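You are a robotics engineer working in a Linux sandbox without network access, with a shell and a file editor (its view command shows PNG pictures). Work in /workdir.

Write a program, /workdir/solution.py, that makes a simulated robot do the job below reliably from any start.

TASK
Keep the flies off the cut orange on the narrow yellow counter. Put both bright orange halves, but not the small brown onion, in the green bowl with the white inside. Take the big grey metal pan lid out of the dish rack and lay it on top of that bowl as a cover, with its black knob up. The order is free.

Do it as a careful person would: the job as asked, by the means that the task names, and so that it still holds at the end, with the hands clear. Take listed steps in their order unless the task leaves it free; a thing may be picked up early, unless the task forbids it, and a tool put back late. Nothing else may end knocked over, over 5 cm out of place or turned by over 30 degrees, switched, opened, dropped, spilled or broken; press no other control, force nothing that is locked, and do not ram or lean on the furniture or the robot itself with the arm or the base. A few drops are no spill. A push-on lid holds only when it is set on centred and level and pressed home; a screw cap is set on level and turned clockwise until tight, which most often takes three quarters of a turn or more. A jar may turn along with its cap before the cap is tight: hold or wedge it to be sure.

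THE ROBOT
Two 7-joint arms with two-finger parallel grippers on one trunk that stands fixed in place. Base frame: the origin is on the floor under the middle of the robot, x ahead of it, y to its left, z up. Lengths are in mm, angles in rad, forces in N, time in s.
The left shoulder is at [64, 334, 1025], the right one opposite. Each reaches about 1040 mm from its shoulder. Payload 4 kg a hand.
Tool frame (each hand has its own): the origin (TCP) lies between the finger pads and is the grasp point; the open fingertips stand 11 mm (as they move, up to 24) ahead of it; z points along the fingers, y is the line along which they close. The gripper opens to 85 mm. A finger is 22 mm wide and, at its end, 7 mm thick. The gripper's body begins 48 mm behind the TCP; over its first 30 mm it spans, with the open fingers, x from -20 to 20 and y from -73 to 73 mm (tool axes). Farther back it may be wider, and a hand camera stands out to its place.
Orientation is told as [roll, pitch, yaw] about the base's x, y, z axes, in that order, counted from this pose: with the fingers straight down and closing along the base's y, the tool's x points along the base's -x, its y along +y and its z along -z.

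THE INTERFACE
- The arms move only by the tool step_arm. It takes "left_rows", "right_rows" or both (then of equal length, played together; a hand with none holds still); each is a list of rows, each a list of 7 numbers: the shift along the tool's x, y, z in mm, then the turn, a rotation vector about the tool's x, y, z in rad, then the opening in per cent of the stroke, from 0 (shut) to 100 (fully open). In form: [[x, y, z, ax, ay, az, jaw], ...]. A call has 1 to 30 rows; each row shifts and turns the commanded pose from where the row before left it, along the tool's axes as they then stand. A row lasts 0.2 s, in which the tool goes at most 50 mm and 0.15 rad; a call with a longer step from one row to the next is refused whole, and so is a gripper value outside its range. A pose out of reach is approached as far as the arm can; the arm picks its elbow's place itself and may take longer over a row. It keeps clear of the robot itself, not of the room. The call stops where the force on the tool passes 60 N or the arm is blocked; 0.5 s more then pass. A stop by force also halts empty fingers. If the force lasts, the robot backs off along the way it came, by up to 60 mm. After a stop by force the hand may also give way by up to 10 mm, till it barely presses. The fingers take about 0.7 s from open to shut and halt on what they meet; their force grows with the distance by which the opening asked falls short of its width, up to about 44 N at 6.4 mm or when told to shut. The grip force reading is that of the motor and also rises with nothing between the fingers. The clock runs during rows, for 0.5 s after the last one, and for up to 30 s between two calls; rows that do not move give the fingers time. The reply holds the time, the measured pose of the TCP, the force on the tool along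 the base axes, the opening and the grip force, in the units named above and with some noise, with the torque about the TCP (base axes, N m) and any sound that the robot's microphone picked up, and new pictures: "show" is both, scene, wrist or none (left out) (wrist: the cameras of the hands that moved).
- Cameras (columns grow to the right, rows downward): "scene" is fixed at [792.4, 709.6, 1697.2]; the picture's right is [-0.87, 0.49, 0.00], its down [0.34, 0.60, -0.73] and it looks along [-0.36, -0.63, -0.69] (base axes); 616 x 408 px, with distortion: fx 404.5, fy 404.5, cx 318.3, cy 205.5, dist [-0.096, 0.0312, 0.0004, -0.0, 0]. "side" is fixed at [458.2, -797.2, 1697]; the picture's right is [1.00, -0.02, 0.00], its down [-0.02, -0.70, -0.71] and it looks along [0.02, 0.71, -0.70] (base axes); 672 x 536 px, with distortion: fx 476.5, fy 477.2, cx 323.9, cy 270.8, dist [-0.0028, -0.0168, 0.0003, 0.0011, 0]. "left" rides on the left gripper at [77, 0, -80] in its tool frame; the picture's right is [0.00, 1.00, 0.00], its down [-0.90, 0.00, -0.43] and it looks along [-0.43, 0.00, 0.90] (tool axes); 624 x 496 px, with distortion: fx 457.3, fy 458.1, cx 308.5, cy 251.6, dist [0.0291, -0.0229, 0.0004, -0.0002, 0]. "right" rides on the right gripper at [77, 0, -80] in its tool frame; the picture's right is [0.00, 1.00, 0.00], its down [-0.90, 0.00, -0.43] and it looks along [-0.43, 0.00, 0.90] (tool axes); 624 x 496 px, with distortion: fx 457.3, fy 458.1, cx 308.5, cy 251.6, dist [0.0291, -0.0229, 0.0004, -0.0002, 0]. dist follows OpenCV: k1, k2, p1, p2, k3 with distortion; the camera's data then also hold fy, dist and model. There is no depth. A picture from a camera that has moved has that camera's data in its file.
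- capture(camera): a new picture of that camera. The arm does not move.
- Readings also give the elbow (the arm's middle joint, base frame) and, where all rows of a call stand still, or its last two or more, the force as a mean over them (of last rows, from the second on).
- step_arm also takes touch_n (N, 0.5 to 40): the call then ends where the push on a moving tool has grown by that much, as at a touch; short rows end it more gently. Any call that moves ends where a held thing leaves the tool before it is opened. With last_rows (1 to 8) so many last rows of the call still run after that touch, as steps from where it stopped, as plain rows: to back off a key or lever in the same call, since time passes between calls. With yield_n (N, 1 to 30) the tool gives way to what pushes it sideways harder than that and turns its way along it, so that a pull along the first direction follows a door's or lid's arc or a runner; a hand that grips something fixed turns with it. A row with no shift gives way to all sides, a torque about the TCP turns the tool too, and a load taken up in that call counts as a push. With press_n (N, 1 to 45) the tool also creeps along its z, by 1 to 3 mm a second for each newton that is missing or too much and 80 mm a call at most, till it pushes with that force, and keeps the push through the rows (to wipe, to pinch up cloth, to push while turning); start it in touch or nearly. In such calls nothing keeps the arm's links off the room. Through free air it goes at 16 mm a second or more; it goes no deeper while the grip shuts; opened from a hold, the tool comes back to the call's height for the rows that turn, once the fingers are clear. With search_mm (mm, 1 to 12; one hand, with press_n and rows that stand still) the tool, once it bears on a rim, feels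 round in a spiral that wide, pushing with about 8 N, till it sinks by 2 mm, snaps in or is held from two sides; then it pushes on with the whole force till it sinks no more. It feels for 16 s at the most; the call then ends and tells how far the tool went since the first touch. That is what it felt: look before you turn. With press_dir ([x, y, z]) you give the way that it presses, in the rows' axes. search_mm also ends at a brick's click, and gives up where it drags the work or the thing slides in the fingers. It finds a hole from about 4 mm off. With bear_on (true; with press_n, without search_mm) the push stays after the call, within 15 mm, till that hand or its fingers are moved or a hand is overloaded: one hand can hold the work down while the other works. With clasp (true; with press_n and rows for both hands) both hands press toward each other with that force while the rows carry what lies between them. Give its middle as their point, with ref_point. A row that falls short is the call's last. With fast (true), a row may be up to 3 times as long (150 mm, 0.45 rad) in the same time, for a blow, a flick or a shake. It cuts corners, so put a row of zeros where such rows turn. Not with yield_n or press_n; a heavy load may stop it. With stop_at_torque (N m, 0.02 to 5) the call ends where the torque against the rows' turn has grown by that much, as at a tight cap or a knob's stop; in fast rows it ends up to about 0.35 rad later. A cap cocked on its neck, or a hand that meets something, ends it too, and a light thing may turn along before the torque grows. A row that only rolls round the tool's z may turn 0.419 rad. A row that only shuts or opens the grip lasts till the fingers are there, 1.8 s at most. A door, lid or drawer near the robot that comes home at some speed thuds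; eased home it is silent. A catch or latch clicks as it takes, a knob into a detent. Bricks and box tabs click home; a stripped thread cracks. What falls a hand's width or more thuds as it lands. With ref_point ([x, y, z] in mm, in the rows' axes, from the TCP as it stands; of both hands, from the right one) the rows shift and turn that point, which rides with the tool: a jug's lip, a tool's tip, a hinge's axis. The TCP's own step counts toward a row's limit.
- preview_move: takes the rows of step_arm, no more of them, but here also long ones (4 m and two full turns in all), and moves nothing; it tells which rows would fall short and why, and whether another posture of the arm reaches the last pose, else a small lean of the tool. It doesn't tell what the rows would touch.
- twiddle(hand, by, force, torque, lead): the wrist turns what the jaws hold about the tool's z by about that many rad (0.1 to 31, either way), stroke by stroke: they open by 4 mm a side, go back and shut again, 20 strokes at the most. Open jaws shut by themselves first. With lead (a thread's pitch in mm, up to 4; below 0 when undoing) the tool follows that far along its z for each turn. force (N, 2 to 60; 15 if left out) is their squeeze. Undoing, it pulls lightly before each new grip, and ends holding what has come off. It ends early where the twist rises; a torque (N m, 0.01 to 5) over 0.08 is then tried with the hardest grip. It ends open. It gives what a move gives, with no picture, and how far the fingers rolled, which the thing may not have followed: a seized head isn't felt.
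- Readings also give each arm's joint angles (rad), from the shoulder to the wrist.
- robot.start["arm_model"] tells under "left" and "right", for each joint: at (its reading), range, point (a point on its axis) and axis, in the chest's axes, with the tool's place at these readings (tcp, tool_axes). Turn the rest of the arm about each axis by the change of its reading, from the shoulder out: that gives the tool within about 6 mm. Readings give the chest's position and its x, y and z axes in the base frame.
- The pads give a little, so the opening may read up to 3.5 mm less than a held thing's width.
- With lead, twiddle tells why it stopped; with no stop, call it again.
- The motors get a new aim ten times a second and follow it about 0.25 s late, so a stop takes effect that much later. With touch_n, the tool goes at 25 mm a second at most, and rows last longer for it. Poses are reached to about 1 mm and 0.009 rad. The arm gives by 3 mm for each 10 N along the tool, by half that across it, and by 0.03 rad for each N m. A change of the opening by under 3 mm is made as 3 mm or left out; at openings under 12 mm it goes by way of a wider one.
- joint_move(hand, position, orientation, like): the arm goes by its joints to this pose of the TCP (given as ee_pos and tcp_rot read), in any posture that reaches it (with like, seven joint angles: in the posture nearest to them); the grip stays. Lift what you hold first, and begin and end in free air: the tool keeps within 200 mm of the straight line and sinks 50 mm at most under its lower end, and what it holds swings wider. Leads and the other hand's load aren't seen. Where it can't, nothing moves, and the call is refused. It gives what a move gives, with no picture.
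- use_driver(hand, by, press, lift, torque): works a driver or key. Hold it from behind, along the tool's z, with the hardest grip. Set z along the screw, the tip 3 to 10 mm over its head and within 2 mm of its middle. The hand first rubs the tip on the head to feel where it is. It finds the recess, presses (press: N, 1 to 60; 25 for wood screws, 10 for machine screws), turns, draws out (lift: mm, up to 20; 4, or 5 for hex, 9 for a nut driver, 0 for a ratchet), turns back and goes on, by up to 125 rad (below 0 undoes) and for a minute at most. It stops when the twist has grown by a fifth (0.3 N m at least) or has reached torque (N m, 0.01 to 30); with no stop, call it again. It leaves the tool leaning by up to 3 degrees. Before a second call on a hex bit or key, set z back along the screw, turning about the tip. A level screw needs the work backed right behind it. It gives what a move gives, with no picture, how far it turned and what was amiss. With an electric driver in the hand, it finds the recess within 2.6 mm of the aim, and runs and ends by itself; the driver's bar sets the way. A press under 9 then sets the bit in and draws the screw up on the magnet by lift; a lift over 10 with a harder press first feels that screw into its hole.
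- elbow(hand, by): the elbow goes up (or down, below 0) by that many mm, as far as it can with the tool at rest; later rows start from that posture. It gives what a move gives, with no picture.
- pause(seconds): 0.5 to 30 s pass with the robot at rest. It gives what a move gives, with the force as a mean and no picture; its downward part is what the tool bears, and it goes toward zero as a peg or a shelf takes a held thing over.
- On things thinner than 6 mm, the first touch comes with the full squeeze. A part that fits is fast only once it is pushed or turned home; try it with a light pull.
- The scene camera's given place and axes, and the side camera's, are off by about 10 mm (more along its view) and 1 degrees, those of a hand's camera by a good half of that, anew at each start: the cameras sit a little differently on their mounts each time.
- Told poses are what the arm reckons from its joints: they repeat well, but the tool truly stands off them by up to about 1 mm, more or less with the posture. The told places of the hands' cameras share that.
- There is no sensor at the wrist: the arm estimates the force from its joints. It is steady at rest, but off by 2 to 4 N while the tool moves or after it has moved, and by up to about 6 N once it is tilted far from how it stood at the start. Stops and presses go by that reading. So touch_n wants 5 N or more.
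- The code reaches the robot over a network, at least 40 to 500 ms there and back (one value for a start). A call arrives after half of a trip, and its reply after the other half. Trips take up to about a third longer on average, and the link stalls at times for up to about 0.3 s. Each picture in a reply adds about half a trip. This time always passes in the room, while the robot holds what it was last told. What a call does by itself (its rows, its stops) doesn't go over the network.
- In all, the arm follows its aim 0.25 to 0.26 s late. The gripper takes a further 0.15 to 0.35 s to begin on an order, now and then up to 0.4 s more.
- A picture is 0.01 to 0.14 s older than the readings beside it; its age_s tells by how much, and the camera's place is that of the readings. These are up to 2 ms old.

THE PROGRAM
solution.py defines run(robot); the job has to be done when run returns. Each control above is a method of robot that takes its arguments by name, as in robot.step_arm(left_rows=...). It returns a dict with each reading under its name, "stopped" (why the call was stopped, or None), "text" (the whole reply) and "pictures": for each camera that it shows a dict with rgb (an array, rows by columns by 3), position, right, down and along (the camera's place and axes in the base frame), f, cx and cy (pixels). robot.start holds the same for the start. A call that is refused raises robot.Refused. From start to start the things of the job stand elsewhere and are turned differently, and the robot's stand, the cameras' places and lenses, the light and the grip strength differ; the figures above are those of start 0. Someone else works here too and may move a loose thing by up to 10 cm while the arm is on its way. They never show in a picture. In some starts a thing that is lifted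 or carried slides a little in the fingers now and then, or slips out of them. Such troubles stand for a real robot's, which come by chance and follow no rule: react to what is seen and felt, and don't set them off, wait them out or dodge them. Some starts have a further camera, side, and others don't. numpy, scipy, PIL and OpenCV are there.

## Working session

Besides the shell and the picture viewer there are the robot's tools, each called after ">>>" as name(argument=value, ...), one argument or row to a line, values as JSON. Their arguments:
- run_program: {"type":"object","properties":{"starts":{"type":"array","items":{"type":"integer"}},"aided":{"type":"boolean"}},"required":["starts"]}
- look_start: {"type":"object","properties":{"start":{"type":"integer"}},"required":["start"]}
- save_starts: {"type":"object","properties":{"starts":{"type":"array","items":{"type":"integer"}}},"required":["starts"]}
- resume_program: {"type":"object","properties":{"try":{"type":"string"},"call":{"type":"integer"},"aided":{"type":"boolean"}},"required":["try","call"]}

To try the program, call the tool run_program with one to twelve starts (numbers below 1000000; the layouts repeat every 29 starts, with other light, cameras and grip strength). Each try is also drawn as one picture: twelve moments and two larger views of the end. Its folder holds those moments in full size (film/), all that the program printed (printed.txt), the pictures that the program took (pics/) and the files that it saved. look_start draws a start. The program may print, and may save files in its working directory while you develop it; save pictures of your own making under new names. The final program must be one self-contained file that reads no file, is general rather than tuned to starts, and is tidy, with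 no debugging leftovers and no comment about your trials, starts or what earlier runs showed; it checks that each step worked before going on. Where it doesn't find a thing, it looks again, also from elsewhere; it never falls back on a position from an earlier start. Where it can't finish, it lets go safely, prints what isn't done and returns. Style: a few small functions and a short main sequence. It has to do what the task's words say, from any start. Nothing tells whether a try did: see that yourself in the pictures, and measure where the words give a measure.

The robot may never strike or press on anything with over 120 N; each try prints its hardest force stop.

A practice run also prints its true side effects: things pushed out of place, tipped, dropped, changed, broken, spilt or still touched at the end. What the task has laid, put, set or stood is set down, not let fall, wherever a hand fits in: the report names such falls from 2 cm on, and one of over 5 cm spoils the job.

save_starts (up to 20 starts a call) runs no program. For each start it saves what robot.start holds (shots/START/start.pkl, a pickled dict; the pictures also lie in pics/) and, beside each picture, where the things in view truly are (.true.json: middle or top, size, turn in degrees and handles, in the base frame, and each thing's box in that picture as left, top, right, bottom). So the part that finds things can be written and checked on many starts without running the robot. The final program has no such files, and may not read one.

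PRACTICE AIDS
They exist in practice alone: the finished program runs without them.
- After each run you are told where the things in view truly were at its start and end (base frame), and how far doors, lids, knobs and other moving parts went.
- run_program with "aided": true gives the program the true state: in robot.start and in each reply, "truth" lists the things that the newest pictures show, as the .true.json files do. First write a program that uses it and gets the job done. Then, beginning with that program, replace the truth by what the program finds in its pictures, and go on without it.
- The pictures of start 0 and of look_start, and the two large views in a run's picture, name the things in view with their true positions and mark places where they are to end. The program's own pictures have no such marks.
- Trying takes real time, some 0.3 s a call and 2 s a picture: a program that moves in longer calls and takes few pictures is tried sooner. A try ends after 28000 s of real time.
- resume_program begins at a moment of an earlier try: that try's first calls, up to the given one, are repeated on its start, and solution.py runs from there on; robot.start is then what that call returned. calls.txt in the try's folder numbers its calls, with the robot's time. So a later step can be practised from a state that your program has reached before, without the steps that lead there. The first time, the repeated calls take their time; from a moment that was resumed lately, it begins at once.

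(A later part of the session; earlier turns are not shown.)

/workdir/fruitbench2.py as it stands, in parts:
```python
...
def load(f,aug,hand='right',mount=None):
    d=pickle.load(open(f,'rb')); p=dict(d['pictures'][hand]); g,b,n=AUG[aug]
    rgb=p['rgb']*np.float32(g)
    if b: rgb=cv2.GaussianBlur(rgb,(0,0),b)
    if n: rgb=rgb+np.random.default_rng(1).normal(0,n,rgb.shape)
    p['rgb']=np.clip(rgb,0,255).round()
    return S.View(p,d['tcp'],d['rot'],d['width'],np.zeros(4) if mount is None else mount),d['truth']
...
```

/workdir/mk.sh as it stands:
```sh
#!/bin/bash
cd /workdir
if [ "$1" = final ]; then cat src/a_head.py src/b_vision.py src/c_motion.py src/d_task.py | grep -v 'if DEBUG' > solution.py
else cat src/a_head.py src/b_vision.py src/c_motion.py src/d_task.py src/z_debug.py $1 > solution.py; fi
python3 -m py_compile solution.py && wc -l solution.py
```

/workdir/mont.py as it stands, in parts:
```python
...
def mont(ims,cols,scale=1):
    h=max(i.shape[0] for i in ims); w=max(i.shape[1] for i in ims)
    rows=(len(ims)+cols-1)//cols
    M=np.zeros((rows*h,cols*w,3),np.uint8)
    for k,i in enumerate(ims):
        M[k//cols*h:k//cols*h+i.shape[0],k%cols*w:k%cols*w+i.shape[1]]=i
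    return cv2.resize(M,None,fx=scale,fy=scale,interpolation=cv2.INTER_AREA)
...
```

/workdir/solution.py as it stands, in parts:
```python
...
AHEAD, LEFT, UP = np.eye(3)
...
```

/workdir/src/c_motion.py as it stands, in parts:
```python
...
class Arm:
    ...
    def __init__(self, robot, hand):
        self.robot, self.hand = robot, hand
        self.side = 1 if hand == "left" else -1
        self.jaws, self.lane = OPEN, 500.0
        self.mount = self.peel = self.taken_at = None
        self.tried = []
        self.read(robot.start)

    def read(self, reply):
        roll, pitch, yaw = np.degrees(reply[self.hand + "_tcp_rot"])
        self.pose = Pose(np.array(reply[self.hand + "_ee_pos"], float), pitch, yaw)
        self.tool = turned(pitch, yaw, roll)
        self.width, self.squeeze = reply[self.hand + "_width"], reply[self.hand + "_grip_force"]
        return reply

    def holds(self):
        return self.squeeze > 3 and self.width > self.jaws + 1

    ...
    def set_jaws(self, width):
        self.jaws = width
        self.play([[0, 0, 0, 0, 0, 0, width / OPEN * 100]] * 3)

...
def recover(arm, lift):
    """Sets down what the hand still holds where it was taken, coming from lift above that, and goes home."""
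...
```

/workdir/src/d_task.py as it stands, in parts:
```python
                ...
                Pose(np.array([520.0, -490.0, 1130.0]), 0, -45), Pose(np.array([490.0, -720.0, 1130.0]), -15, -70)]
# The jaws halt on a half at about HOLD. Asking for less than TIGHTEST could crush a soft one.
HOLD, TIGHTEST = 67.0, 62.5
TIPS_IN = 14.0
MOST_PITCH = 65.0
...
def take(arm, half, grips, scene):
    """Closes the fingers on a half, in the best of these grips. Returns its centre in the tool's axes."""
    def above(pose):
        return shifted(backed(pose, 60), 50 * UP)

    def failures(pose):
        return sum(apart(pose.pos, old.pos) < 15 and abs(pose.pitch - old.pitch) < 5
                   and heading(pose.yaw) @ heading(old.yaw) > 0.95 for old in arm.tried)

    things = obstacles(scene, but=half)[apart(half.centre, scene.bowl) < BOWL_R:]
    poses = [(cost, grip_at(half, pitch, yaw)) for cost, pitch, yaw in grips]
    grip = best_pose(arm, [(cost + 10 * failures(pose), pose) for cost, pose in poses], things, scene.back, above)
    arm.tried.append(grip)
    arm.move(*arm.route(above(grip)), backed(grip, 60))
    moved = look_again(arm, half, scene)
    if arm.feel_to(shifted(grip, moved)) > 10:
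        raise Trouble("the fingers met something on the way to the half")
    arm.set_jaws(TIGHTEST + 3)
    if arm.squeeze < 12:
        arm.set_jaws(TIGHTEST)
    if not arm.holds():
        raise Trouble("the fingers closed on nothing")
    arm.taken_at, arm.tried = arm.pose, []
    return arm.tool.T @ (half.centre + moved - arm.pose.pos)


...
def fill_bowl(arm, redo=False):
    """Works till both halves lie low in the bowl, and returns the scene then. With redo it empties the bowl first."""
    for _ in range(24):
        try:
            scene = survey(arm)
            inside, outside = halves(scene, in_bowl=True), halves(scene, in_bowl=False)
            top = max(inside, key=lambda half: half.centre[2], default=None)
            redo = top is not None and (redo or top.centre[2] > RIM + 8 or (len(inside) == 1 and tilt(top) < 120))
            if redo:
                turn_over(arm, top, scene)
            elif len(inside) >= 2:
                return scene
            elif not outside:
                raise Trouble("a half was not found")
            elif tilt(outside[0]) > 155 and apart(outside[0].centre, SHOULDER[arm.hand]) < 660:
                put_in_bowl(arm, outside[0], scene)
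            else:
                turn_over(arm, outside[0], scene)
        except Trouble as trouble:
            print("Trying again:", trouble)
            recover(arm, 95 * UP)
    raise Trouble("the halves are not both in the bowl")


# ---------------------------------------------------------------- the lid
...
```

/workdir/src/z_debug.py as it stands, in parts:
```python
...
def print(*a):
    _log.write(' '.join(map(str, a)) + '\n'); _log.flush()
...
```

```bash
cd /workdir && python3 - <<'EOF'
p='src/d_task.py'
s=open(p).read()
def rep(old,new):
    global s
    assert s.count(old)==1,old
    s=s.replace(old,new)
rep('''    arm.set_jaws(TIGHTEST + 3)
    if arm.squeeze < 12:
        arm.set_jaws(TIGHTEST)
''','''    arm.set_jaws(GRIP)
    if 2 < arm.squeeze < (FIRM if arm.slipped else GENTLE):
        arm.set_jaws(GRIP - 3)
''')
rep('''# The jaws halt on a half at about HOLD. Asking for less than TIGHTEST could crush a soft one.
HOLD, TIGHTEST = 67.0, 62.5
''','''GRIP, HOLD = 64.0, 67.0  # the opening asked for, and that at which the jaws halt on a half
GENTLE, FIRM = 8.0, 12.0  # the least squeeze in N: it is gentle, to spare the fruit, unless a half has slipped
''')
rep('''            print("Trying again:", trouble)
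            recover(arm, 95 * UP)
''','''            print("Trying again:", trouble)
            if arm.taken_at and not arm.holds():
                arm.slipped = True
            recover(arm, 95 * UP)
''')
open(p,'w').write(s)
p='src/c_motion.py'
s=open(p).read()
rep('''        self.tried = []
''','''        self.tried, self.slipped = [], False
''')
open(p,'w').write(s)
EOF
./mk.sh final && cp solution.py final_v6.py && diff final_v5.py final_v6.py; grep -n -i -E "debug|truth|pickle|open\(" solution.py
python3 - <<'EOF'
import random,glob
used={int(d.split('start')[1]) for d in glob.glob('/workdir/runs/*start*')}
random.seed(612)
lay=list(range(29)); random.shuffle(lay)
out=[]
for l in lay:
    while True:
        n=random.randrange(3500,33000)*29+l
        if n not in used: break
    out.append(n)
print(out[:12]); print(out[12:24]); print(out[24:])
EOF
```

```text
946 solution.py
413c413
<         self.tried = []
---
>         self.tried, self.slipped = [], False
595c595,596
< HOLD = 67.0
---
> GRIP, HOLD = 64.0, 67.0  # the opening asked for, and that at which the jaws halt on a half
> GENTLE, FIRM = 8.0, 12.0  # the least squeeze in N: it is gentle, to spare the fruit, unless a half has slipped
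659,662c660,662
<     for width in (64, 61, 58):
<         arm.set_jaws(width)
<         if arm.squeeze > 12 or arm.squeeze < 2:
<             break
---
>     arm.set_jaws(GRIP)
>     if 2 < arm.squeeze < (FIRM if arm.slipped else GENTLE):
>         arm.set_jaws(GRIP - 3)
792a793,794
>             if arm.taken_at and not arm.holds():
>                 arm.slipped = True
[751202, 708675, 572596, 697831, 585866, 888835, 612844, 204982, 438706, 181871, 737280, 291936]
[705334, 714474, 442888, 791560, 909304, 327885, 111653, 446686, 372120, 909197, 687667, 942517]
[923355, 784920, 770363, 405969, 418148]
```

>>> run_program(
  starts=[751202,708675,572596,697831,585866,888835,612844,204982,438706,181871,737280,291936],
)

```text
start 751202: the program ran to its end; ended at 272 s after 167 calls; force stops 0; side effects: none; picture: runs/057_start751202/film.png
truly, at the start (base frame, mm): orange half middle [592.0, -362.0, 914.0], turned 44.0 degrees; enamel bowl middle [630.0, -105.0, 925.0], turned 85.0 degrees; orange half middle [691.0, -450.0, 914.0], turned 178.0 degrees; pan lid middle [655.0, 415.0, 1030.0], turned 180.0 degrees; left hutch door middle [776.0, -353.0, 1199.0], slid to 0.0 (shut 0.0, open 500.0); onion middle [613.0, -510.0, 921.0], turned 0.0 degrees
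truly, at the end (base frame, mm): orange half middle [642.0, -137.0, 923.0], turned -37.0 degrees; enamel bowl middle [631.0, -105.0, 925.0], turned 85.0 degrees; orange half middle [618.0, -77.0, 934.0], turned -143.0 degrees; pan lid middle [632.0, -109.0, 978.0], turned 168.0 degrees; left hutch door middle [776.0, -353.0, 1199.0], slid to 0.0 (shut 0.0, open 500.0); onion middle [618.0, -515.0, 921.0], turned 0.0 degrees; salad bowl middle [755.0, 195.0, 1002.0], turned 0.0 degrees
truly, parts that move: left hutch door slides from 0 (shut) to 500 (open) mm: 0 at the start, 0 to 0 on the way, 0 at the end; right hutch door slides from 0 (shut) to 500 (open) mm: 0 at the start, 0 to 0 on the way, 0 at the end; counter drawer slides from 0 (shut) to 312 (open) mm: 45 at the start, 45 to 45 on the way, 45 at the end
Trying again: the fingers closed on nothing
Done: both halves are in the bowl, under the lid.

start 708675: the program ran to its end; ended at 250 s after 147 calls; force stops 0; side effects: none; picture: runs/057_start708675/film.png
truly, at the start (base frame, mm): orange half middle [617.0, -333.0, 914.0], turned 151.0 degrees; enamel bowl middle [587.0, -74.0, 925.0], turned 131.0 degrees; orange half middle [628.0, -521.0, 914.0], turned -42.0 degrees; pan lid middle [605.0, 465.0, 1030.0], turned 180.0 degrees; left hutch door middle [726.0, -303.0, 1199.0], slid to 0.0 (shut 0.0, open 500.0); dish soap bottle middle [735.0, 88.0, 1026.0], turned 0.0 degrees; salad bowl middle [705.0, 245.0, 1002.0], turned 0.0 degrees; mixing bowl middle [705.0, 245.0, 962.0], turned 0.0 degrees
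truly, at the end (base frame, mm): orange half middle [592.0, -108.0, 924.0], turned -112.0 degrees; enamel bowl middle [587.0, -75.0, 925.0], turned 131.0 degrees; orange half middle [581.0, -44.0, 935.0], turned 48.0 degrees; pan lid middle [588.0, -79.0, 979.0], turned 166.0 degrees; left hutch door middle [726.0, -303.0, 1199.0], slid to 0.0 (shut 0.0, open 500.0); salad bowl middle [705.0, 245.0, 1002.0], turned 0.0 degrees; mixing bowl middle [705.0, 245.0, 962.0], turned 0.0 degrees; onion middle [563.0, -636.0, 921.0], turned 0.0 degrees
truly, parts that move: left hutch door slides from 0 (shut) to 500 (open) mm: 0 at the start, 0 to 0 on the way, 0 at the end; right hutch door slides from 0 (shut) to 500 (open) mm: 0 at the start, 0 to 0 on the way, 0 at the end; counter drawer slides from 0 (shut) to 312 (open) mm: 45 at the start, 45 to 45 on the way, 45 at the end
Done: both halves are in the bowl, under the lid.

start 572596: the program ran to its end; ended at 294 s after 167 calls; force stops 0; side effects: none; picture: runs/057_start572596/film.png
truly, at the start (base frame, mm): orange half middle [682.0, -317.0, 914.0], turned 14.0 degrees; enamel bowl middle [587.0, -123.0, 925.0], turned 110.0 degrees; orange half middle [650.0, -452.0, 914.0], turned 39.0 degrees; pan lid middle [655.0, 465.0, 1030.0], turned 180.0 degrees
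truly, at the end (base frame, mm): orange half middle [598.0, -153.0, 924.0], turned -1.0 degrees; enamel bowl middle [586.0, -122.0, 925.0], turned 110.0 degrees; orange half middle [574.0, -92.0, 935.0], turned -35.0 degrees; pan lid middle [582.0, -121.0, 979.0], turned 164.0 degrees; left hutch door middle [776.0, -303.0, 1199.0], slid to 0.0 (shut 0.0, open 500.0); salad bowl middle [755.0, 245.0, 1002.0], turned 0.0 degrees; mixing bowl middle [755.0, 245.0, 962.0], turned 0.0 degrees
truly, parts that move: left hutch door slides from 0 (shut) to 500 (open) mm: 0 at the start, 0 to 0 on the way, 0 at the end; right hutch door slides from 0 (shut) to 500 (open) mm: 0 at the start, 0 to 0 on the way, 0 at the end; counter drawer slides from 0 (shut) to 312 (open) mm: 45 at the start, 45 to 45 on the way, 45 at the end
Done: both halves are in the bowl, under the lid.

start 697831: the program ran to its end; ended at 309 s after 174 calls; force stops 0; side effects: none; picture: runs/057_start697831/film.png
truly, at the start (base frame, mm): orange half middle [513.0, -237.0, 914.0], turned -87.0 degrees; enamel bowl middle [570.0, -93.0, 925.0], turned 177.0 degrees; orange half middle [517.0, -384.0, 914.0], turned -27.0 degrees; pan lid middle [605.0, 415.0, 1030.0], turned 180.0 degrees; dish soap bottle middle [735.0, 38.0, 1026.0], turned 0.0 degrees; salad bowl middle [705.0, 195.0, 1002.0], turned 0.0 degrees; left hutch door middle [726.0, -353.0, 1199.0], slid to 0.0 (shut 0.0, open 500.0); mixing bowl middle [705.0, 195.0, 962.0], turned 0.0 degrees
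truly, at the end (base frame, mm): orange half middle [589.0, -120.0, 923.0], turned 152.0 degrees; enamel bowl middle [570.0, -93.0, 925.0], turned 177.0 degrees; orange half middle [551.0, -67.0, 934.0], turned -105.0 degrees; pan lid middle [568.0, -98.0, 979.0], turned 165.0 degrees; left hutch door middle [726.0, -353.0, 1199.0], slid to 0.0 (shut 0.0, open 500.0); onion middle [563.0, -511.0, 921.0], turned 0.0 degrees; salad bowl middle [705.0, 195.0, 1002.0], turned 0.0 degrees; mixing bowl middle [705.0, 195.0, 962.0], turned 0.0 degrees
truly, parts that move: left hutch door slides from 0 (shut) to 500 (open) mm: 0 at the start, 0 to 0 on the way, 0 at the end; counter drawer slides from 0 (shut) to 312 (open) mm: 45 at the start, 45 to 45 on the way, 45 at the end; right hutch door slides from 0 (shut) to 500 (open) mm: 0 at the start, 0 to 0 on the way, 0 at the end
Done: both halves are in the bowl, under the lid.

start 585866: the program ran to its end; ended at 847 s after 617 calls; force stops 0; side effects: orange half on the floor; picture: runs/057_start585866/film.png
truly, at the start (base frame, mm): orange half middle [626.0, -473.0, 914.0], turned 168.0 degrees; enamel bowl middle [530.0, -145.0, 925.0], turned 95.0 degrees; orange half middle [497.0, -522.0, 915.0], turned -41.0 degrees; pan lid middle [605.0, 365.0, 1030.0], turned 180.0 degrees; dish soap bottle middle [735.0, -12.0, 1026.0], turned 0.0 degrees; salad bowl middle [705.0, 145.0, 1002.0], turned 0.0 degrees; mixing bowl middle [705.0, 145.0, 962.0], turned 0.0 degrees
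truly, at the end (base frame, mm): orange half middle [273.0, -379.0, 19.0], turned 144.0 degrees; enamel bowl middle [530.0, -145.0, 925.0], turned 95.0 degrees; orange half middle [537.0, -163.0, 922.0], turned 32.0 degrees; pan lid middle [605.0, 365.0, 1030.0], turned 180.0 degrees; left hutch door middle [726.0, -403.0, 1199.0], slid to 0.0 (shut 0.0, open 500.0); salad bowl middle [705.0, 145.0, 1002.0], turned 0.0 degrees; mixing bowl middle [705.0, 145.0, 962.0], turned 0.0 degrees
truly, parts that move: left hutch door slides from 0 (shut) to 500 (open) mm: 0 at the start, 0 to 0 on the way, 0 at the end; counter drawer slides from 0 (shut) to 312 (open) mm: 45 at the start, 45 to 45 on the way, 45 at the end; right hutch door slides from 0 (shut) to 500 (open) mm: 0 at the start, 0 to 0 on the way, 0 at the end
Trying again: the half is no longer where it was seen
Trying again: the half is no longer where it was seen
Trying again: a half was not found
Trying again: a half was not found
Trying again: a half was not found
Trying again: a half was not found
Trying again: a half was not found
Trying again: a half was not found
Trying again: a half was not found
Trying again: a half was not found
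Trying again: a half was not found
Trying again: a half was not found
Trying again: a half was not found
Trying again: a half was not found
Trying again: a half was not found
Trying again: a half was not found
Trying again: a half was not found
Trying again: a half was not found
Trying again: a half was not found
Trying again: a half was not found
Trying again: a half was not found
Not done: the halves are not both in the bowl

start 888835: the program ran to its end; ended at 361 s after 212 calls; force stops 0; side effects: none; picture: runs/057_start888835/film.png
truly, at the start (base frame, mm): orange half middle [595.0, -438.0, 914.0], turned 1.0 degrees; enamel bowl middle [622.0, -91.0, 925.0], turned 74.0 degrees; orange half middle [691.0, -384.0, 914.0], turned 82.0 degrees; pan lid middle [655.0, 415.0, 1030.0], turned 180.0 degrees; left hutch door middle [776.0, -353.0, 1199.0], slid to 0.0 (shut 0.0, open 500.0)
truly, at the end (base frame, mm): orange half middle [627.0, -61.0, 935.0], turned 42.0 degrees; enamel bowl middle [622.0, -92.0, 925.0], turned 74.0 degrees; orange half middle [622.0, -125.0, 923.0], turned -103.0 degrees; pan lid middle [621.0, -98.0, 978.0], turned 167.0 degrees; left hutch door middle [776.0, -353.0, 1199.0], slid to 0.0 (shut 0.0, open 500.0); salad bowl middle [755.0, 195.0, 1002.0], turned 0.0 degrees; onion middle [613.0, -609.0, 921.0], turned 0.0 degrees
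truly, parts that move: left hutch door slides from 0 (shut) to 500 (open) mm: 0 at the start, 0 to 0 on the way, 0 at the end; right hutch door slides from 0 (shut) to 500 (open) mm: 0 at the start, 0 to 0 on the way, 0 at the end; counter drawer slides from 0 (shut) to 312 (open) mm: 45 at the start, 45 to 45 on the way, 45 at the end
Trying again: stopped in row 7 (right hand): the held thing left the tool; the commanded pose is now the measured one
Trying again: the fingers closed on nothing
Done: both halves are in the bowl, under the lid.

start 612844: the program ran to its end; ended at 326 s after 169 calls; force stops 0; side effects: none; picture: runs/057_start612844/film.png
truly, at the start (base frame, mm): orange half middle [630.0, -366.0, 914.0], turned 152.0 degrees; enamel bowl middle [610.0, -106.0, 925.0], turned 12.0 degrees; orange half middle [565.0, -501.0, 914.0], turned 153.0 degrees; pan lid middle [655.0, 415.0, 1030.0], turned 180.0 degrees; onion middle [613.0, -614.0, 921.0], turned 0.0 degrees
truly, at the end (base frame, mm): orange half middle [624.0, -136.0, 923.0], turned -112.0 degrees; enamel bowl middle [610.0, -106.0, 925.0], turned 12.0 degrees; orange half middle [597.0, -77.0, 935.0], turned -143.0 degrees; pan lid middle [610.0, -106.0, 978.0], turned 164.0 degrees; left hutch door middle [776.0, -353.0, 1199.0], slid to 0.0 (shut 0.0, open 500.0); salad bowl middle [755.0, 195.0, 1002.0], turned 0.0 degrees; onion middle [613.0, -614.0, 921.0], turned 0.0 degrees
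truly, parts that move: left hutch door slides from 0 (shut) to 500 (open) mm: 0 at the start, 0 to 0 on the way, 0 at the end; right hutch door slides from 0 (shut) to 500 (open) mm: 0 at the start, 0 to 0 on the way, 0 at the end; counter drawer slides from 0 (shut) to 312 (open) mm: 45 at the start, 45 to 45 on the way, 45 at the end
Trying again: stopped in row 12 (right hand): the held thing left the tool; the commanded pose is now the measured one
Done: both halves are in the bowl, under the lid.

start 204982: the program ran to its end; ended at 250 s after 147 calls; force stops 0; side effects: none; picture: runs/057_start204982/film.png
truly, at the start (base frame, mm): orange half middle [498.0, -281.0, 915.0], turned 110.0 degrees; enamel bowl middle [564.0, -101.0, 925.0], turned -118.0 degrees; orange half middle [559.0, -414.0, 914.0], turned -168.0 degrees; pan lid middle [605.0, 465.0, 1030.0], turned 180.0 degrees; dish soap bottle middle [735.0, 88.0, 1026.0], turned 0.0 degrees; left hutch door middle [726.0, -303.0, 1199.0], slid to 0.0 (shut 0.0, open 500.0); salad bowl middle [705.0, 245.0, 1002.0], turned 0.0 degrees
truly, at the end (base frame, mm): orange half middle [563.0, -133.0, 923.0], turned -122.0 degrees; enamel bowl middle [564.0, -100.0, 925.0], turned -119.0 degrees; orange half middle [566.0, -68.0, 935.0], turned 168.0 degrees; pan lid middle [562.0, -101.0, 978.0], turned 164.0 degrees; left hutch door middle [726.0, -303.0, 1199.0], slid to 0.0 (shut 0.0, open 500.0); salad bowl middle [705.0, 245.0, 1002.0], turned 0.0 degrees; mixing bowl middle [705.0, 245.0, 962.0], turned 0.0 degrees; onion middle [632.0, -530.0, 921.0], turned 0.0 degrees
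truly, parts that move: left hutch door slides from 0 (shut) to 500 (open) mm: 0 at the start, 0 to 0 on the way, 0 at the end; right hutch door slides from 0 (shut) to 500 (open) mm: 0 at the start, 0 to 0 on the way, 0 at the end; counter drawer slides from 0 (shut) to 312 (open) mm: 45 at the start, 45 to 45 on the way, 45 at the end
Done: both halves are in the bowl, under the lid.

start 438706: the program ran to its end; ended at 366 s after 173 calls; force stops 0; side effects: none; picture: runs/057_start438706/film.png
truly, at the start (base frame, mm): orange half middle [568.0, -350.0, 914.0], turned -175.0 degrees; enamel bowl middle [535.0, -214.0, 925.0], turned -179.0 degrees; orange half middle [503.0, -550.0, 914.0], turned -136.0 degrees; pan lid middle [605.0, 365.0, 1030.0], turned 180.0 degrees; salad bowl middle [705.0, 145.0, 1002.0], turned 0.0 degrees; dish soap bottle middle [735.0, -12.0, 1026.0], turned 0.0 degrees; mixing bowl middle [705.0, 145.0, 962.0], turned 0.0 degrees
truly, at the end (base frame, mm): orange half middle [555.0, -187.0, 923.0], turned -29.0 degrees; enamel bowl middle [535.0, -214.0, 925.0], turned -178.0 degrees; orange half middle [517.0, -240.0, 935.0], turned 111.0 degrees; pan lid middle [530.0, -211.0, 979.0], turned 158.0 degrees; left hutch door middle [726.0, -403.0, 1199.0], slid to 0.0 (shut 0.0, open 500.0); salad bowl middle [705.0, 145.0, 1002.0], turned 0.0 degrees; mixing bowl middle [705.0, 145.0, 962.0], turned 0.0 degrees
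truly, parts that move: left hutch door slides from 0 (shut) to 500 (open) mm: 0 at the start, 0 to 0 on the way, 0 at the end; counter drawer slides from 0 (shut) to 312 (open) mm: 45 at the start, 45 to 45 on the way, 45 at the end; right hutch door slides from 0 (shut) to 500 (open) mm: 0 at the start, 0 to 0 on the way, 0 at the end
Trying again: stopped in row 6 (right hand): the held thing left the tool; the commanded pose is now the measured one
Done: both halves are in the bowl, under the lid.

start 181871: the program ran to its end; ended at 292 s after 166 calls; force stops 0; side effects: none; picture: runs/057_start181871/film.png
truly, at the start (base frame, mm): orange half middle [525.0, -426.0, 914.0], turned 50.0 degrees; enamel bowl middle [542.0, -129.0, 925.0], turned -97.0 degrees; orange half middle [584.0, -579.0, 914.0], turned 151.0 degrees; pan lid middle [605.0, 365.0, 1030.0], turned 180.0 degrees; left hutch door middle [726.0, -403.0, 1199.0], slid to 0.0 (shut 0.0, open 500.0); dish soap bottle middle [735.0, -12.0, 1026.0], turned 0.0 degrees; salad bowl middle [705.0, 145.0, 1002.0], turned 0.0 degrees
truly, at the end (base frame, mm): orange half middle [566.0, -153.0, 923.0], turned -54.0 degrees; enamel bowl middle [542.0, -129.0, 925.0], turned -97.0 degrees; orange half middle [520.0, -107.0, 935.0], turned -167.0 degrees; pan lid middle [540.0, -130.0, 978.0], turned 161.0 degrees; left hutch door middle [726.0, -403.0, 1199.0], slid to 0.0 (shut 0.0, open 500.0); salad bowl middle [705.0, 145.0, 1002.0], turned 0.0 degrees; mixing bowl middle [705.0, 145.0, 962.0], turned 0.0 degrees
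truly, parts that move: left hutch door slides from 0 (shut) to 500 (open) mm: 0 at the start, 0 to 0 on the way, 0 at the end; counter drawer slides from 0 (shut) to 312 (open) mm: 45 at the start, 45 to 45 on the way, 45 at the end; right hutch door slides from 0 (shut) to 500 (open) mm: 0 at the start, 0 to 0 on the way, 0 at the end
Trying again: the fingers closed on nothing
Done: both halves are in the bowl, under the lid.

start 737280: the program ran to its end; ended at 328 s after 169 calls; force stops 0; side effects: none; picture: runs/057_start737280/film.png
truly, at the start (base frame, mm): orange half middle [598.0, -375.0, 914.0], turned 112.0 degrees; enamel bowl middle [593.0, -183.0, 925.0], turned -85.0 degrees; orange half middle [644.0, -516.0, 914.0], turned 86.0 degrees; pan lid middle [655.0, 365.0, 1030.0], turned 180.0 degrees; dish soap bottle middle [785.0, -12.0, 1026.0], turned 0.0 degrees; salad bowl middle [755.0, 145.0, 1002.0], turned 0.0 degrees; mixing bowl middle [755.0, 145.0, 962.0], turned 0.0 degrees; left hutch door middle [776.0, -403.0, 1199.0], slid to 0.0 (shut 0.0, open 500.0)
truly, at the end (base frame, mm): orange half middle [596.0, -216.0, 924.0], turned -114.0 degrees; enamel bowl middle [593.0, -183.0, 925.0], turned -85.0 degrees; orange half middle [591.0, -151.0, 933.0], turned 172.0 degrees; pan lid middle [591.0, -186.0, 979.0], turned 161.0 degrees; left hutch door middle [776.0, -403.0, 1199.0], slid to 0.0 (shut 0.0, open 500.0)
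truly, parts that move: left hutch door slides from 0 (shut) to 500 (open) mm: 0 at the start, 0 to 0 on the way, 0 at the end; counter drawer slides from 0 (shut) to 312 (open) mm: 45 at the start, 45 to 45 on the way, 45 at the end
Done: both halves are in the bowl, under the lid.

start 291936: the program ran to its end; ended at 365 s after 170 calls; force stops 0; side effects: none; picture: runs/057_start291936/film.png
truly, at the start (base frame, mm): orange half middle [527.0, -690.0, 914.0], turned -164.0 degrees; enamel bowl middle [536.0, -139.0, 925.0], turned -77.0 degrees; orange half middle [631.0, -696.0, 914.0], turned 108.0 degrees; pan lid middle [605.0, 365.0, 1030.0], turned 180.0 degrees; dish soap bottle middle [735.0, -12.0, 1026.0], turned 0.0 degrees; salad bowl middle [705.0, 145.0, 1002.0], turned 0.0 degrees; mixing bowl middle [705.0, 145.0, 962.0], turned 0.0 degrees; left hutch door middle [726.0, -403.0, 1199.0], slid to 0.0 (shut 0.0, open 500.0)
truly, at the end (base frame, mm): orange half middle [557.0, -113.0, 923.0], turned -175.0 degrees; enamel bowl middle [536.0, -139.0, 925.0], turned -77.0 degrees; orange half middle [517.0, -164.0, 935.0], turned -124.0 degrees; pan lid middle [535.0, -137.0, 979.0], turned 160.0 degrees; left hutch door middle [726.0, -403.0, 1199.0], slid to 0.0 (shut 0.0, open 500.0); salad bowl middle [705.0, 145.0, 1002.0], turned 0.0 degrees; mixing bowl middle [705.0, 145.0, 962.0], turned 0.0 degrees
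truly, parts that move: left hutch door slides from 0 (shut) to 500 (open) mm: 0 at the start, 0 to 0 on the way, 0 at the end; right hutch door slides from 0 (shut) to 500 (open) mm: 0 at the start, 0 to 0 on the way, 0 at the end; counter drawer slides from 0 (shut) to 312 (open) mm: 45 at the start, 45 to 45 on the way, 45 at the end
Trying again: the half is no longer where it was seen
Trying again: no place to look from is in reach
Done: both halves are in the bowl, under the lid.
```

View /workdir/runs/057_start585866/film.png

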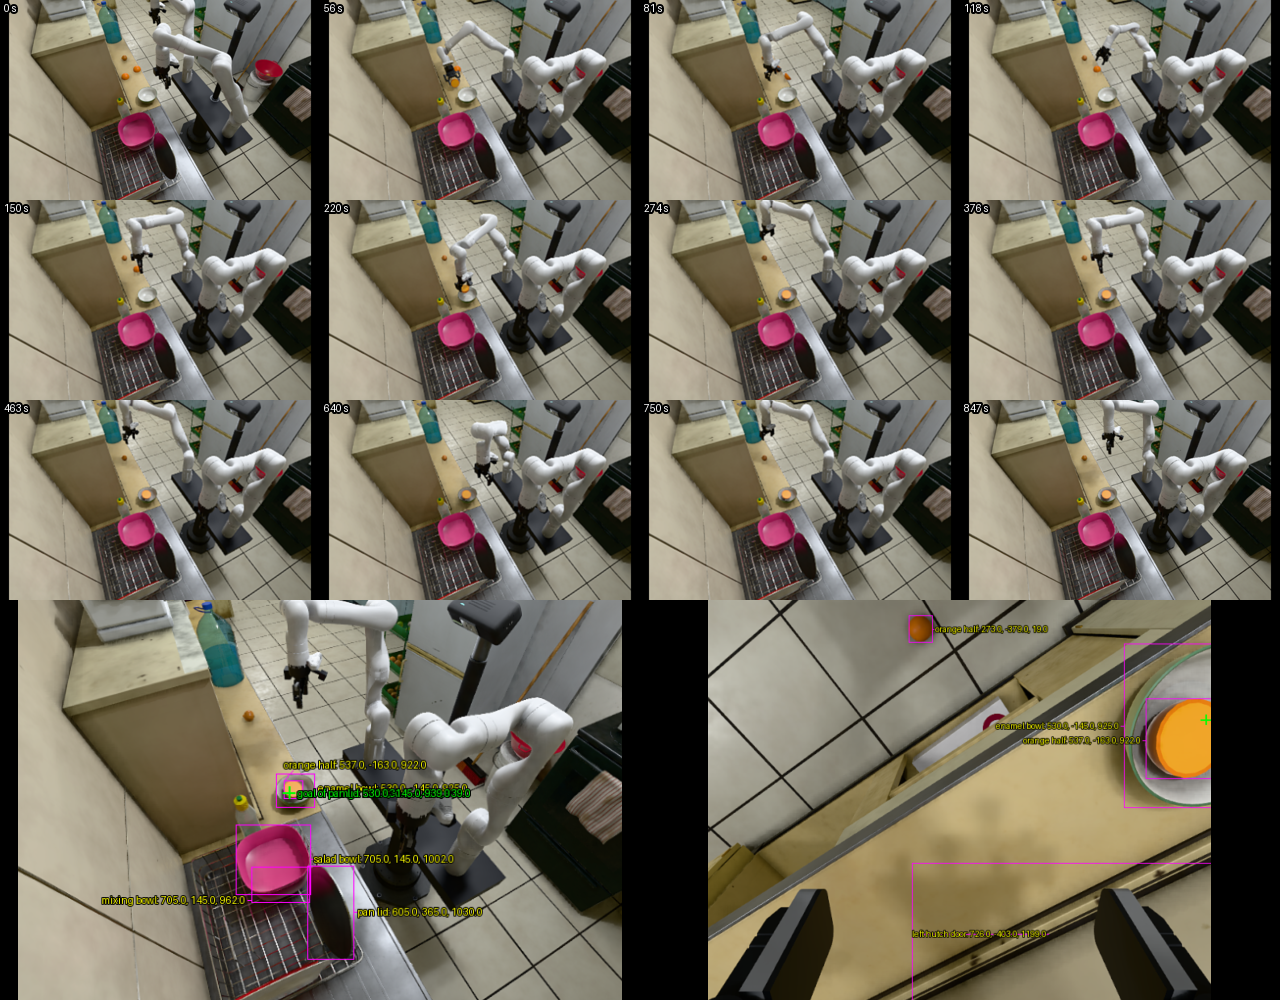

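```bash
cd /workdir && head -100 runs/057_start585866/calls.txt | awk '{printf "%s %s %s;", $1,$2,substr($4,1,4)}'; echo; ls runs/057_start585866/pics | head -50 | tr '\n' ' '; cat mont.py | head -30
```

```text
1 15.2 join;2 29.3 join;3 29.5 prev;4 32.2 step;5 32.5 capt;6 33.0 prev;7 35.8 step;8 36.1 capt;9 36.5 prev;10 38.5 step;11 38.8 capt;12 41.0 prev;13 44.3 step;14 44.6 capt;15 48.0 step;16 50.5 step;17 51.0 prev;18 55.5 step;19 57.1 step;20 58.9 step;21 61.1 step;22 64.3 step;23 64.6 prev;24 68.8 step;25 69.1 capt;26 69.5 prev;27 72.2 step;28 72.5 capt;29 73.0 prev;30 74.9 step;31 75.2 capt;32 76.8 prev;33 77.1 prev;34 80.8 step;35 81.1 capt;36 82.6 step;37 84.9 step;38 86.5 step;39 88.6 join;40 88.9 prev;41 91.0 step;42 91.3 capt;43 91.7 prev;44 94.5 step;45 94.7 capt;46 95.2 prev;47 97.1 step;48 97.4 capt;49 98.7 prev;50 100.1 step;51 100.4 capt;52 100.8 prev;53 102.9 step;54 103.2 capt;55 103.6 prev;56 106.4 step;57 106.6 capt;58 107.1 prev;59 109.2 step;60 109.5 capt;61 111.7 prev;62 118.1 step;63 118.3 capt;64 119.9 step;65 122.0 step;66 125.2 step;67 131.1 join;68 131.4 prev;69 134.1 step;70 134.4 capt;71 134.8 prev;72 137.6 step;73 137.9 capt;74 138.3 prev;75 140.4 step;76 140.7 capt;77 142.1 prev;78 143.5 step;79 143.8 capt;80 144.2 prev;81 146.9 step;82 147.2 capt;83 147.7 prev;84 149.6 step;85 149.9 capt;86 150.4 prev;87 152.3 step;88 152.6 capt;89 154.7 prev;90 159.8 step;91 160.1 capt;92 164.4 step;93 166.9 step;94 167.4 prev;95 171.8 step;96 173.3 step;97 175.1 step;98 177.3 step;99 180.4 step;100 180.7 prev;
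000_left.json 000_left.png 000_right.json 000_right.png 000_scene.json 000_scene.png 000_side.json 000_side.png 007_right.json 007_right.png 011_right.json 011_right.png 014_right.json 014_right.png 018_right.json 018_right.png 033_right.json 033_right.png 036_right.json 036_right.png 040_right.json 040_right.png 045_right.json 045_right.png 053_right.json 053_right.png 057_right.json 057_right.png 061_right.json 061_right.png 064_right.json 064_right.png 068_right.json 068_right.png 071_right.json 071_right.png 075_right.json 075_right.png 079_right.json 079_right.png 088_right.json 088_right.png 091_right.json 091_right.png 094_right.json 094_right.png 098_right.json 098_right.png 101_right.json 101_right.png import pickle,sys,cv2,numpy as np
def mont(ims,cols,scale=1):
    h=max(i.shape[0] for i in ims); w=max(i.shape[1] for i in ims)
    rows=(len(ims)+cols-1)//cols
    M=np.zeros((rows*h,cols*w,3),np.uint8)
    for k,i in enumerate(ims):
        M[k//cols*h:k//cols*h+i.shape[0],k%cols*w:k%cols*w+i.shape[1]]=i
    return cv2.resize(M,None,fx=scale,fy=scale,interpolation=cv2.INTER_AREA)
if __name__=='__main__':
    cam=sys.argv[1]; a,b=int(sys.argv[2]),int(sys.argv[3])
    ims=[]
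    for s in range(a,b):
        d=pickle.load(open(f'shots/{s}/start.pkl','rb'))
        im=d['pictures'][cam]['rgb'][:,:,::-1].copy()
        cv2.putText(im,str(s),(5,25),0,0.9,(0,255,255),2)
        ims.append(im)
    cv2.imwrite('v/m.png',mont(ims,3,1))
```

```bash
cd /workdir && python3 - <<'EOF'
import cv2,json
from mont import mont
d='runs/057_start585866/pics/'
ims=[]
for n in ('018','033','036','040','045','053','057','061','064'):
    im=cv2.imread(d+n+'_right.png'); j=json.load(open(d+n+'_right.json'))
    print(n,[round(v) for v in j['position']],[round(v,2) for v in j['along']])
    cv2.putText(im,n,(5,30),0,1,(0,255,255),2); ims.append(im)
cv2.imwrite('v/m.png',mont(ims,3,0.62))
EOF
ls runs/057_start585866/film
```

```text
018 [529, -358, 970] [0.59, -0.71, -0.38]
033 [429, -131, 1251] [0.43, -0.0, -0.9]
036 [444, -333, 1251] [0.38, -0.2, -0.9]
040 [444, -534, 1234] [0.29, -0.4, -0.87]
045 [532, -284, 1075] [0.28, -0.34, -0.9]
053 [429, -130, 1250] [0.43, -0.0, -0.9]
057 [443, -333, 1250] [0.38, -0.21, -0.9]
061 [444, -534, 1234] [0.28, -0.4, -0.87]
064 [459, -630, 1188] [0.22, -0.61, -0.76]
00_0s.png
01_56s.png
02_81s.png
03_118s.png
04_150s.png
05_220s.png
06_274s.png
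07_376s.png
08_463s.png
09_640s.png
10_750s.png
11_847s.png
```

View /workdir/v/m.png

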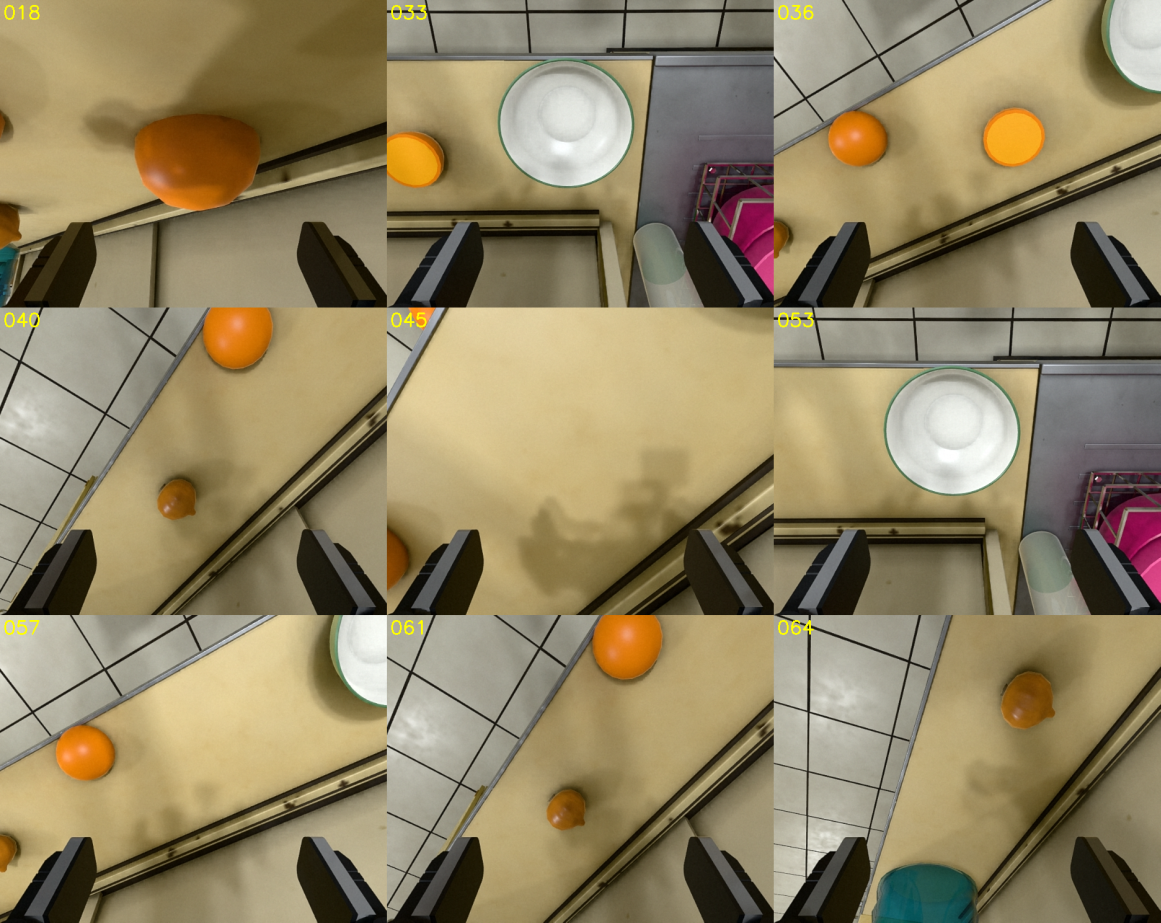

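```bash
cd /workdir && python3 - <<'EOF'
import cv2
im=cv2.imread('runs/057_start585866/film/02_81s.png'); print(im.shape)
h,w=im.shape[:2]
cv2.imwrite('v/m.png',cv2.resize(im[:h*6//10,w*3//10:w*7//10],None,fx=3,fy=3,interpolation=cv2.INTER_CUBIC))
EOF
cat > solution.py <<'EOF'
def run(robot):
    s = robot.start
    for k in ("clock", "right_ee_pos", "right_tcp_rot", "right_wrist_force", "stopped"):
        print(k, s.get(k))
EOF
```

```text
(400, 640, 3)
```

View /workdir/v/m.png

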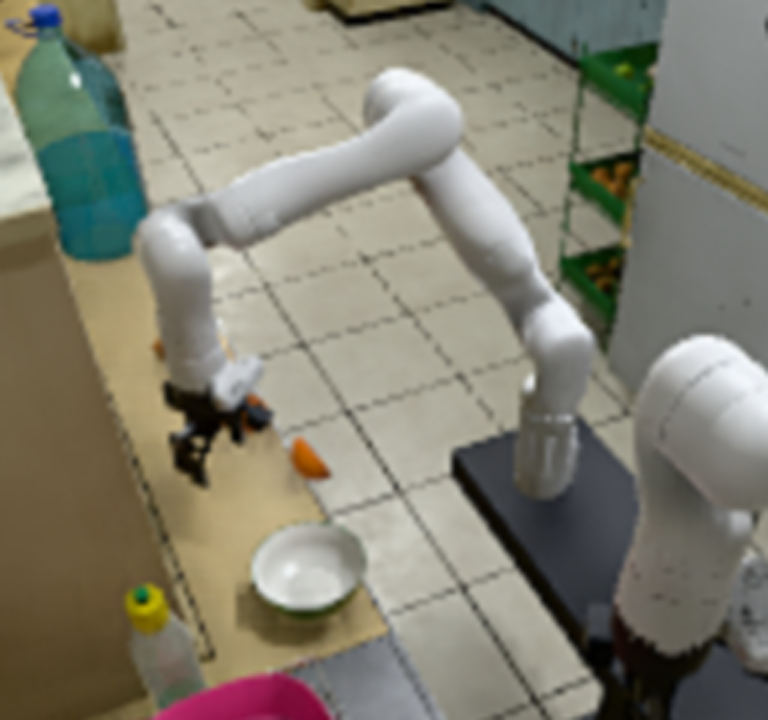

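>>> resume_program(
  try="057_start585866",
  call=30,
)

```text
start 585866: the program ran to its end; ended at 75 s after 0 calls; force stops 0; side effects: none; picture: runs/058_start585866/film.png
truly, at the start (base frame, mm): orange half middle [626.0, -473.0, 914.0], turned 168.0 degrees; enamel bowl middle [530.0, -145.0, 925.0], turned 95.0 degrees; orange half middle [497.0, -522.0, 915.0], turned -41.0 degrees; pan lid middle [605.0, 365.0, 1030.0], turned 180.0 degrees; dish soap bottle middle [735.0, -12.0, 1026.0], turned 0.0 degrees; salad bowl middle [705.0, 145.0, 1002.0], turned 0.0 degrees; mixing bowl middle [705.0, 145.0, 962.0], turned 0.0 degrees
truly, at the end (base frame, mm): orange half middle [579.0, -339.0, 914.0], turned -152.0 degrees; enamel bowl middle [530.0, -145.0, 925.0], turned 95.0 degrees; orange half middle [497.0, -522.0, 915.0], turned -41.0 degrees; pan lid middle [605.0, 365.0, 1030.0], turned 180.0 degrees; onion middle [563.0, -731.0, 921.0], turned 0.0 degrees; left hutch door middle [726.0, -403.0, 1199.0], slid to 0.0 (shut 0.0, open 500.0); salad bowl middle [705.0, 145.0, 1002.0], turned 0.0 degrees; right hutch door middle [715.0, -968.0, 1199.0], slid to 0.0 (shut 0.0, open 500.0); mixing bowl middle [705.0, 145.0, 962.0], turned 0.0 degrees; shelf cloth middle [751.0, -674.0, 1506.0], its own corners [[686.0, -735.0, 1438.0], [857.0, -741.0, 1521.0], [864.0, -620.0, 1521.0], [690.0, -616.0, 1443.0]], 80% lying open
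truly, parts that move: left hutch door slides from 0 (shut) to 500 (open) mm: 0 at the start, 0 to 0 on the way, 0 at the end; counter drawer slides from 0 (shut) to 312 (open) mm: 45 at the start, 45 to 45 on the way, 45 at the end; right hutch door slides from 0 (shut) to 500 (open) mm: 0 at the start, 0 to 0 on the way, 0 at the end
clock 74.9
right_ee_pos [491.0, -600.6, 1159.3]
right_tcp_rot [0.011, -0.066, -0.957]
right_wrist_force [-0.4, 2.1, -1.3]
stopped None
```

>>> resume_program(
  try="057_start585866",
  call=34,
)

```text
start 585866: the program ran to its end; ended at 81 s after 0 calls; force stops 0; side effects: orange half on the floor; picture: runs/059_start585866/film.png
truly, at the start (base frame, mm): orange half middle [626.0, -473.0, 914.0], turned 168.0 degrees; enamel bowl middle [530.0, -145.0, 925.0], turned 95.0 degrees; orange half middle [497.0, -522.0, 915.0], turned -41.0 degrees; pan lid middle [605.0, 365.0, 1030.0], turned 180.0 degrees; dish soap bottle middle [735.0, -12.0, 1026.0], turned 0.0 degrees; salad bowl middle [705.0, 145.0, 1002.0], turned 0.0 degrees; mixing bowl middle [705.0, 145.0, 962.0], turned 0.0 degrees
truly, at the end (base frame, mm): orange half middle [420.0, -356.0, 858.0], turned -30.0 degrees; enamel bowl middle [530.0, -145.0, 925.0], turned 95.0 degrees; orange half middle [497.0, -522.0, 915.0], turned -41.0 degrees; pan lid middle [605.0, 365.0, 1030.0], turned 180.0 degrees; counter drawer middle [644.0, -347.0, 751.0], slid to 45.0 (shut 0.0, open 312.0); left hutch door middle [726.0, -403.0, 1199.0], slid to 0.0 (shut 0.0, open 500.0); dish soap bottle middle [735.0, -12.0, 1026.0], turned 0.0 degrees; salad bowl middle [705.0, 145.0, 1002.0], turned 0.0 degrees; mixing bowl middle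 [705.0, 145.0, 962.0], turned 0.0 degrees
truly, parts that move: left hutch door slides from 0 (shut) to 500 (open) mm: 0 at the start, 0 to 0 on the way, 0 at the end; right hutch door slides from 0 (shut) to 500 (open) mm: 0 at the start, 0 to 0 on the way, 0 at the end; counter drawer slides from 0 (shut) to 312 (open) mm: 45 at the start, 45 to 45 on the way, 45 at the end
clock 80.8
right_ee_pos [580.4, -342.9, 994.8]
right_tcp_rot [-0.003, -0.003, -0.878]
right_wrist_force [0.0, 2.5, 0.9]
stopped None
```

```bash
cd /workdir && cp final_v6.py solution.py
```

```text
(no output)
```

```bash
cd /workdir && d=runs/057_start291936; awk '{printf "%s %s %s;", $1,$2,substr($4,1,4)}' $d/calls.txt | cut -c1-2100; echo; python3 - <<'EOF'
import cv2,json,glob
from mont import mont
d='runs/057_start291936/pics/'
F=sorted(glob.glob(d+'*_right.json'))[1:]
ims=[]
for f in F[:24]:
    im=cv2.imread(f[:-4]+'png'); j=json.load(open(f))
    cv2.putText(im,f[-14:-11]+' '+str([round(v) for v in j['position']]),(5,40),0,1.2,(255,0,0),3); ims.append(im)
cv2.imwrite('v/m.png',mont(ims,6,0.33))
EOF
```

```text
1 15.2 join;2 31.6 join;3 32.1 prev;4 34.3 step;5 34.8 capt;6 35.5 prev;7 37.8 step;8 38.3 capt;9 39.0 prev;10 41.2 step;11 41.7 capt;12 43.6 prev;13 46.5 step;14 47.0 capt;15 49.2 step;16 51.5 step;17 54.1 step;18 56.6 join;19 57.1 prev;20 60.0 step;21 60.5 capt;22 61.3 prev;23 64.2 step;24 64.7 capt;25 65.4 prev;26 67.6 step;27 68.1 capt;28 69.8 prev;29 73.4 step;30 73.9 capt;31 78.2 step;32 80.7 step;33 81.4 prev;34 86.0 step;35 87.7 step;36 89.7 step;37 92.2 step;38 95.7 step;39 96.2 prev;40 99.8 step;41 100.3 capt;42 101.0 prev;43 103.3 step;44 103.8 capt;45 104.5 prev;46 106.8 step;47 107.3 capt;48 109.2 prev;49 109.7 prev;50 113.9 step;51 114.4 capt;52 118.3 step;53 120.8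 step;54 121.3 prev;55 127.7 step;56 128.2 capt;57 130.4 step;58 132.8 step;59 134.6 step;60 137.0 step;61 138.9 step;62 139.4 prev;63 139.9 prev;64 140.4 prev;65 141.9 step;66 144.3 step;67 146.1 step;68 151.2 join;69 151.7 prev;70 153.9 step;71 154.4 capt;72 155.1 prev;73 157.3 step;74 157.7 capt;75 158.4 prev;76 161.4 step;77 161.9 capt;78 163.5 prev;79 166.9 step;80 167.4 capt;81 171.7 step;82 174.2 step;83 174.9 prev;84 180.2 step;85 182.8 step;86 185.0 step;87 187.4 step;88 190.8 step;89 191.3 prev;90 194.9 step;91 195.4 capt;92 196.1 prev;93 199.1 step;94 199.5 capt;95 200.2 prev;96 202.5 step;97 203.0 capt;98 204.5 prev;99 205.0 prev;100 212.4 step;101 212.9 capt;102 216.6 step;103 219.3 step;104 219.8 prev;105 226.6 step;106 227.1 capt;107 229.0 step;108 231.4 step;109 233.4 step;110 235.8 step;111 237.5 step;112 238.0 prev;113 243.4 step;114 243.9 capt;115 244.6 prev;116 246.9 step;117 247.4 capt;118 248.2 prev;119 250.4 step;120 250.8 capt;121 252.4 prev;122 259.4 step;123 265.0 step;124 266.1 join;125 266.6 prev;126 269.0 step;127 269.5 capt;128 270.2 prev;129 271.6 step;130 272.1 capt;131 272.8 prev;132 274.2 step;133 274.7 capt;134 278.0 prev;135 279.9 step;136 280.4 capt;137 281.1 prev;138 282.7 step;139 283.2 capt;140 285.5 step;141 288.3 step;142 290.7 step;143 292.6 step;144 295.0 step;145 296.2 step;146 303.2 step;147 305.6 step;148 310.5 step;149 311.0 capt;150 313.3 ste
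```

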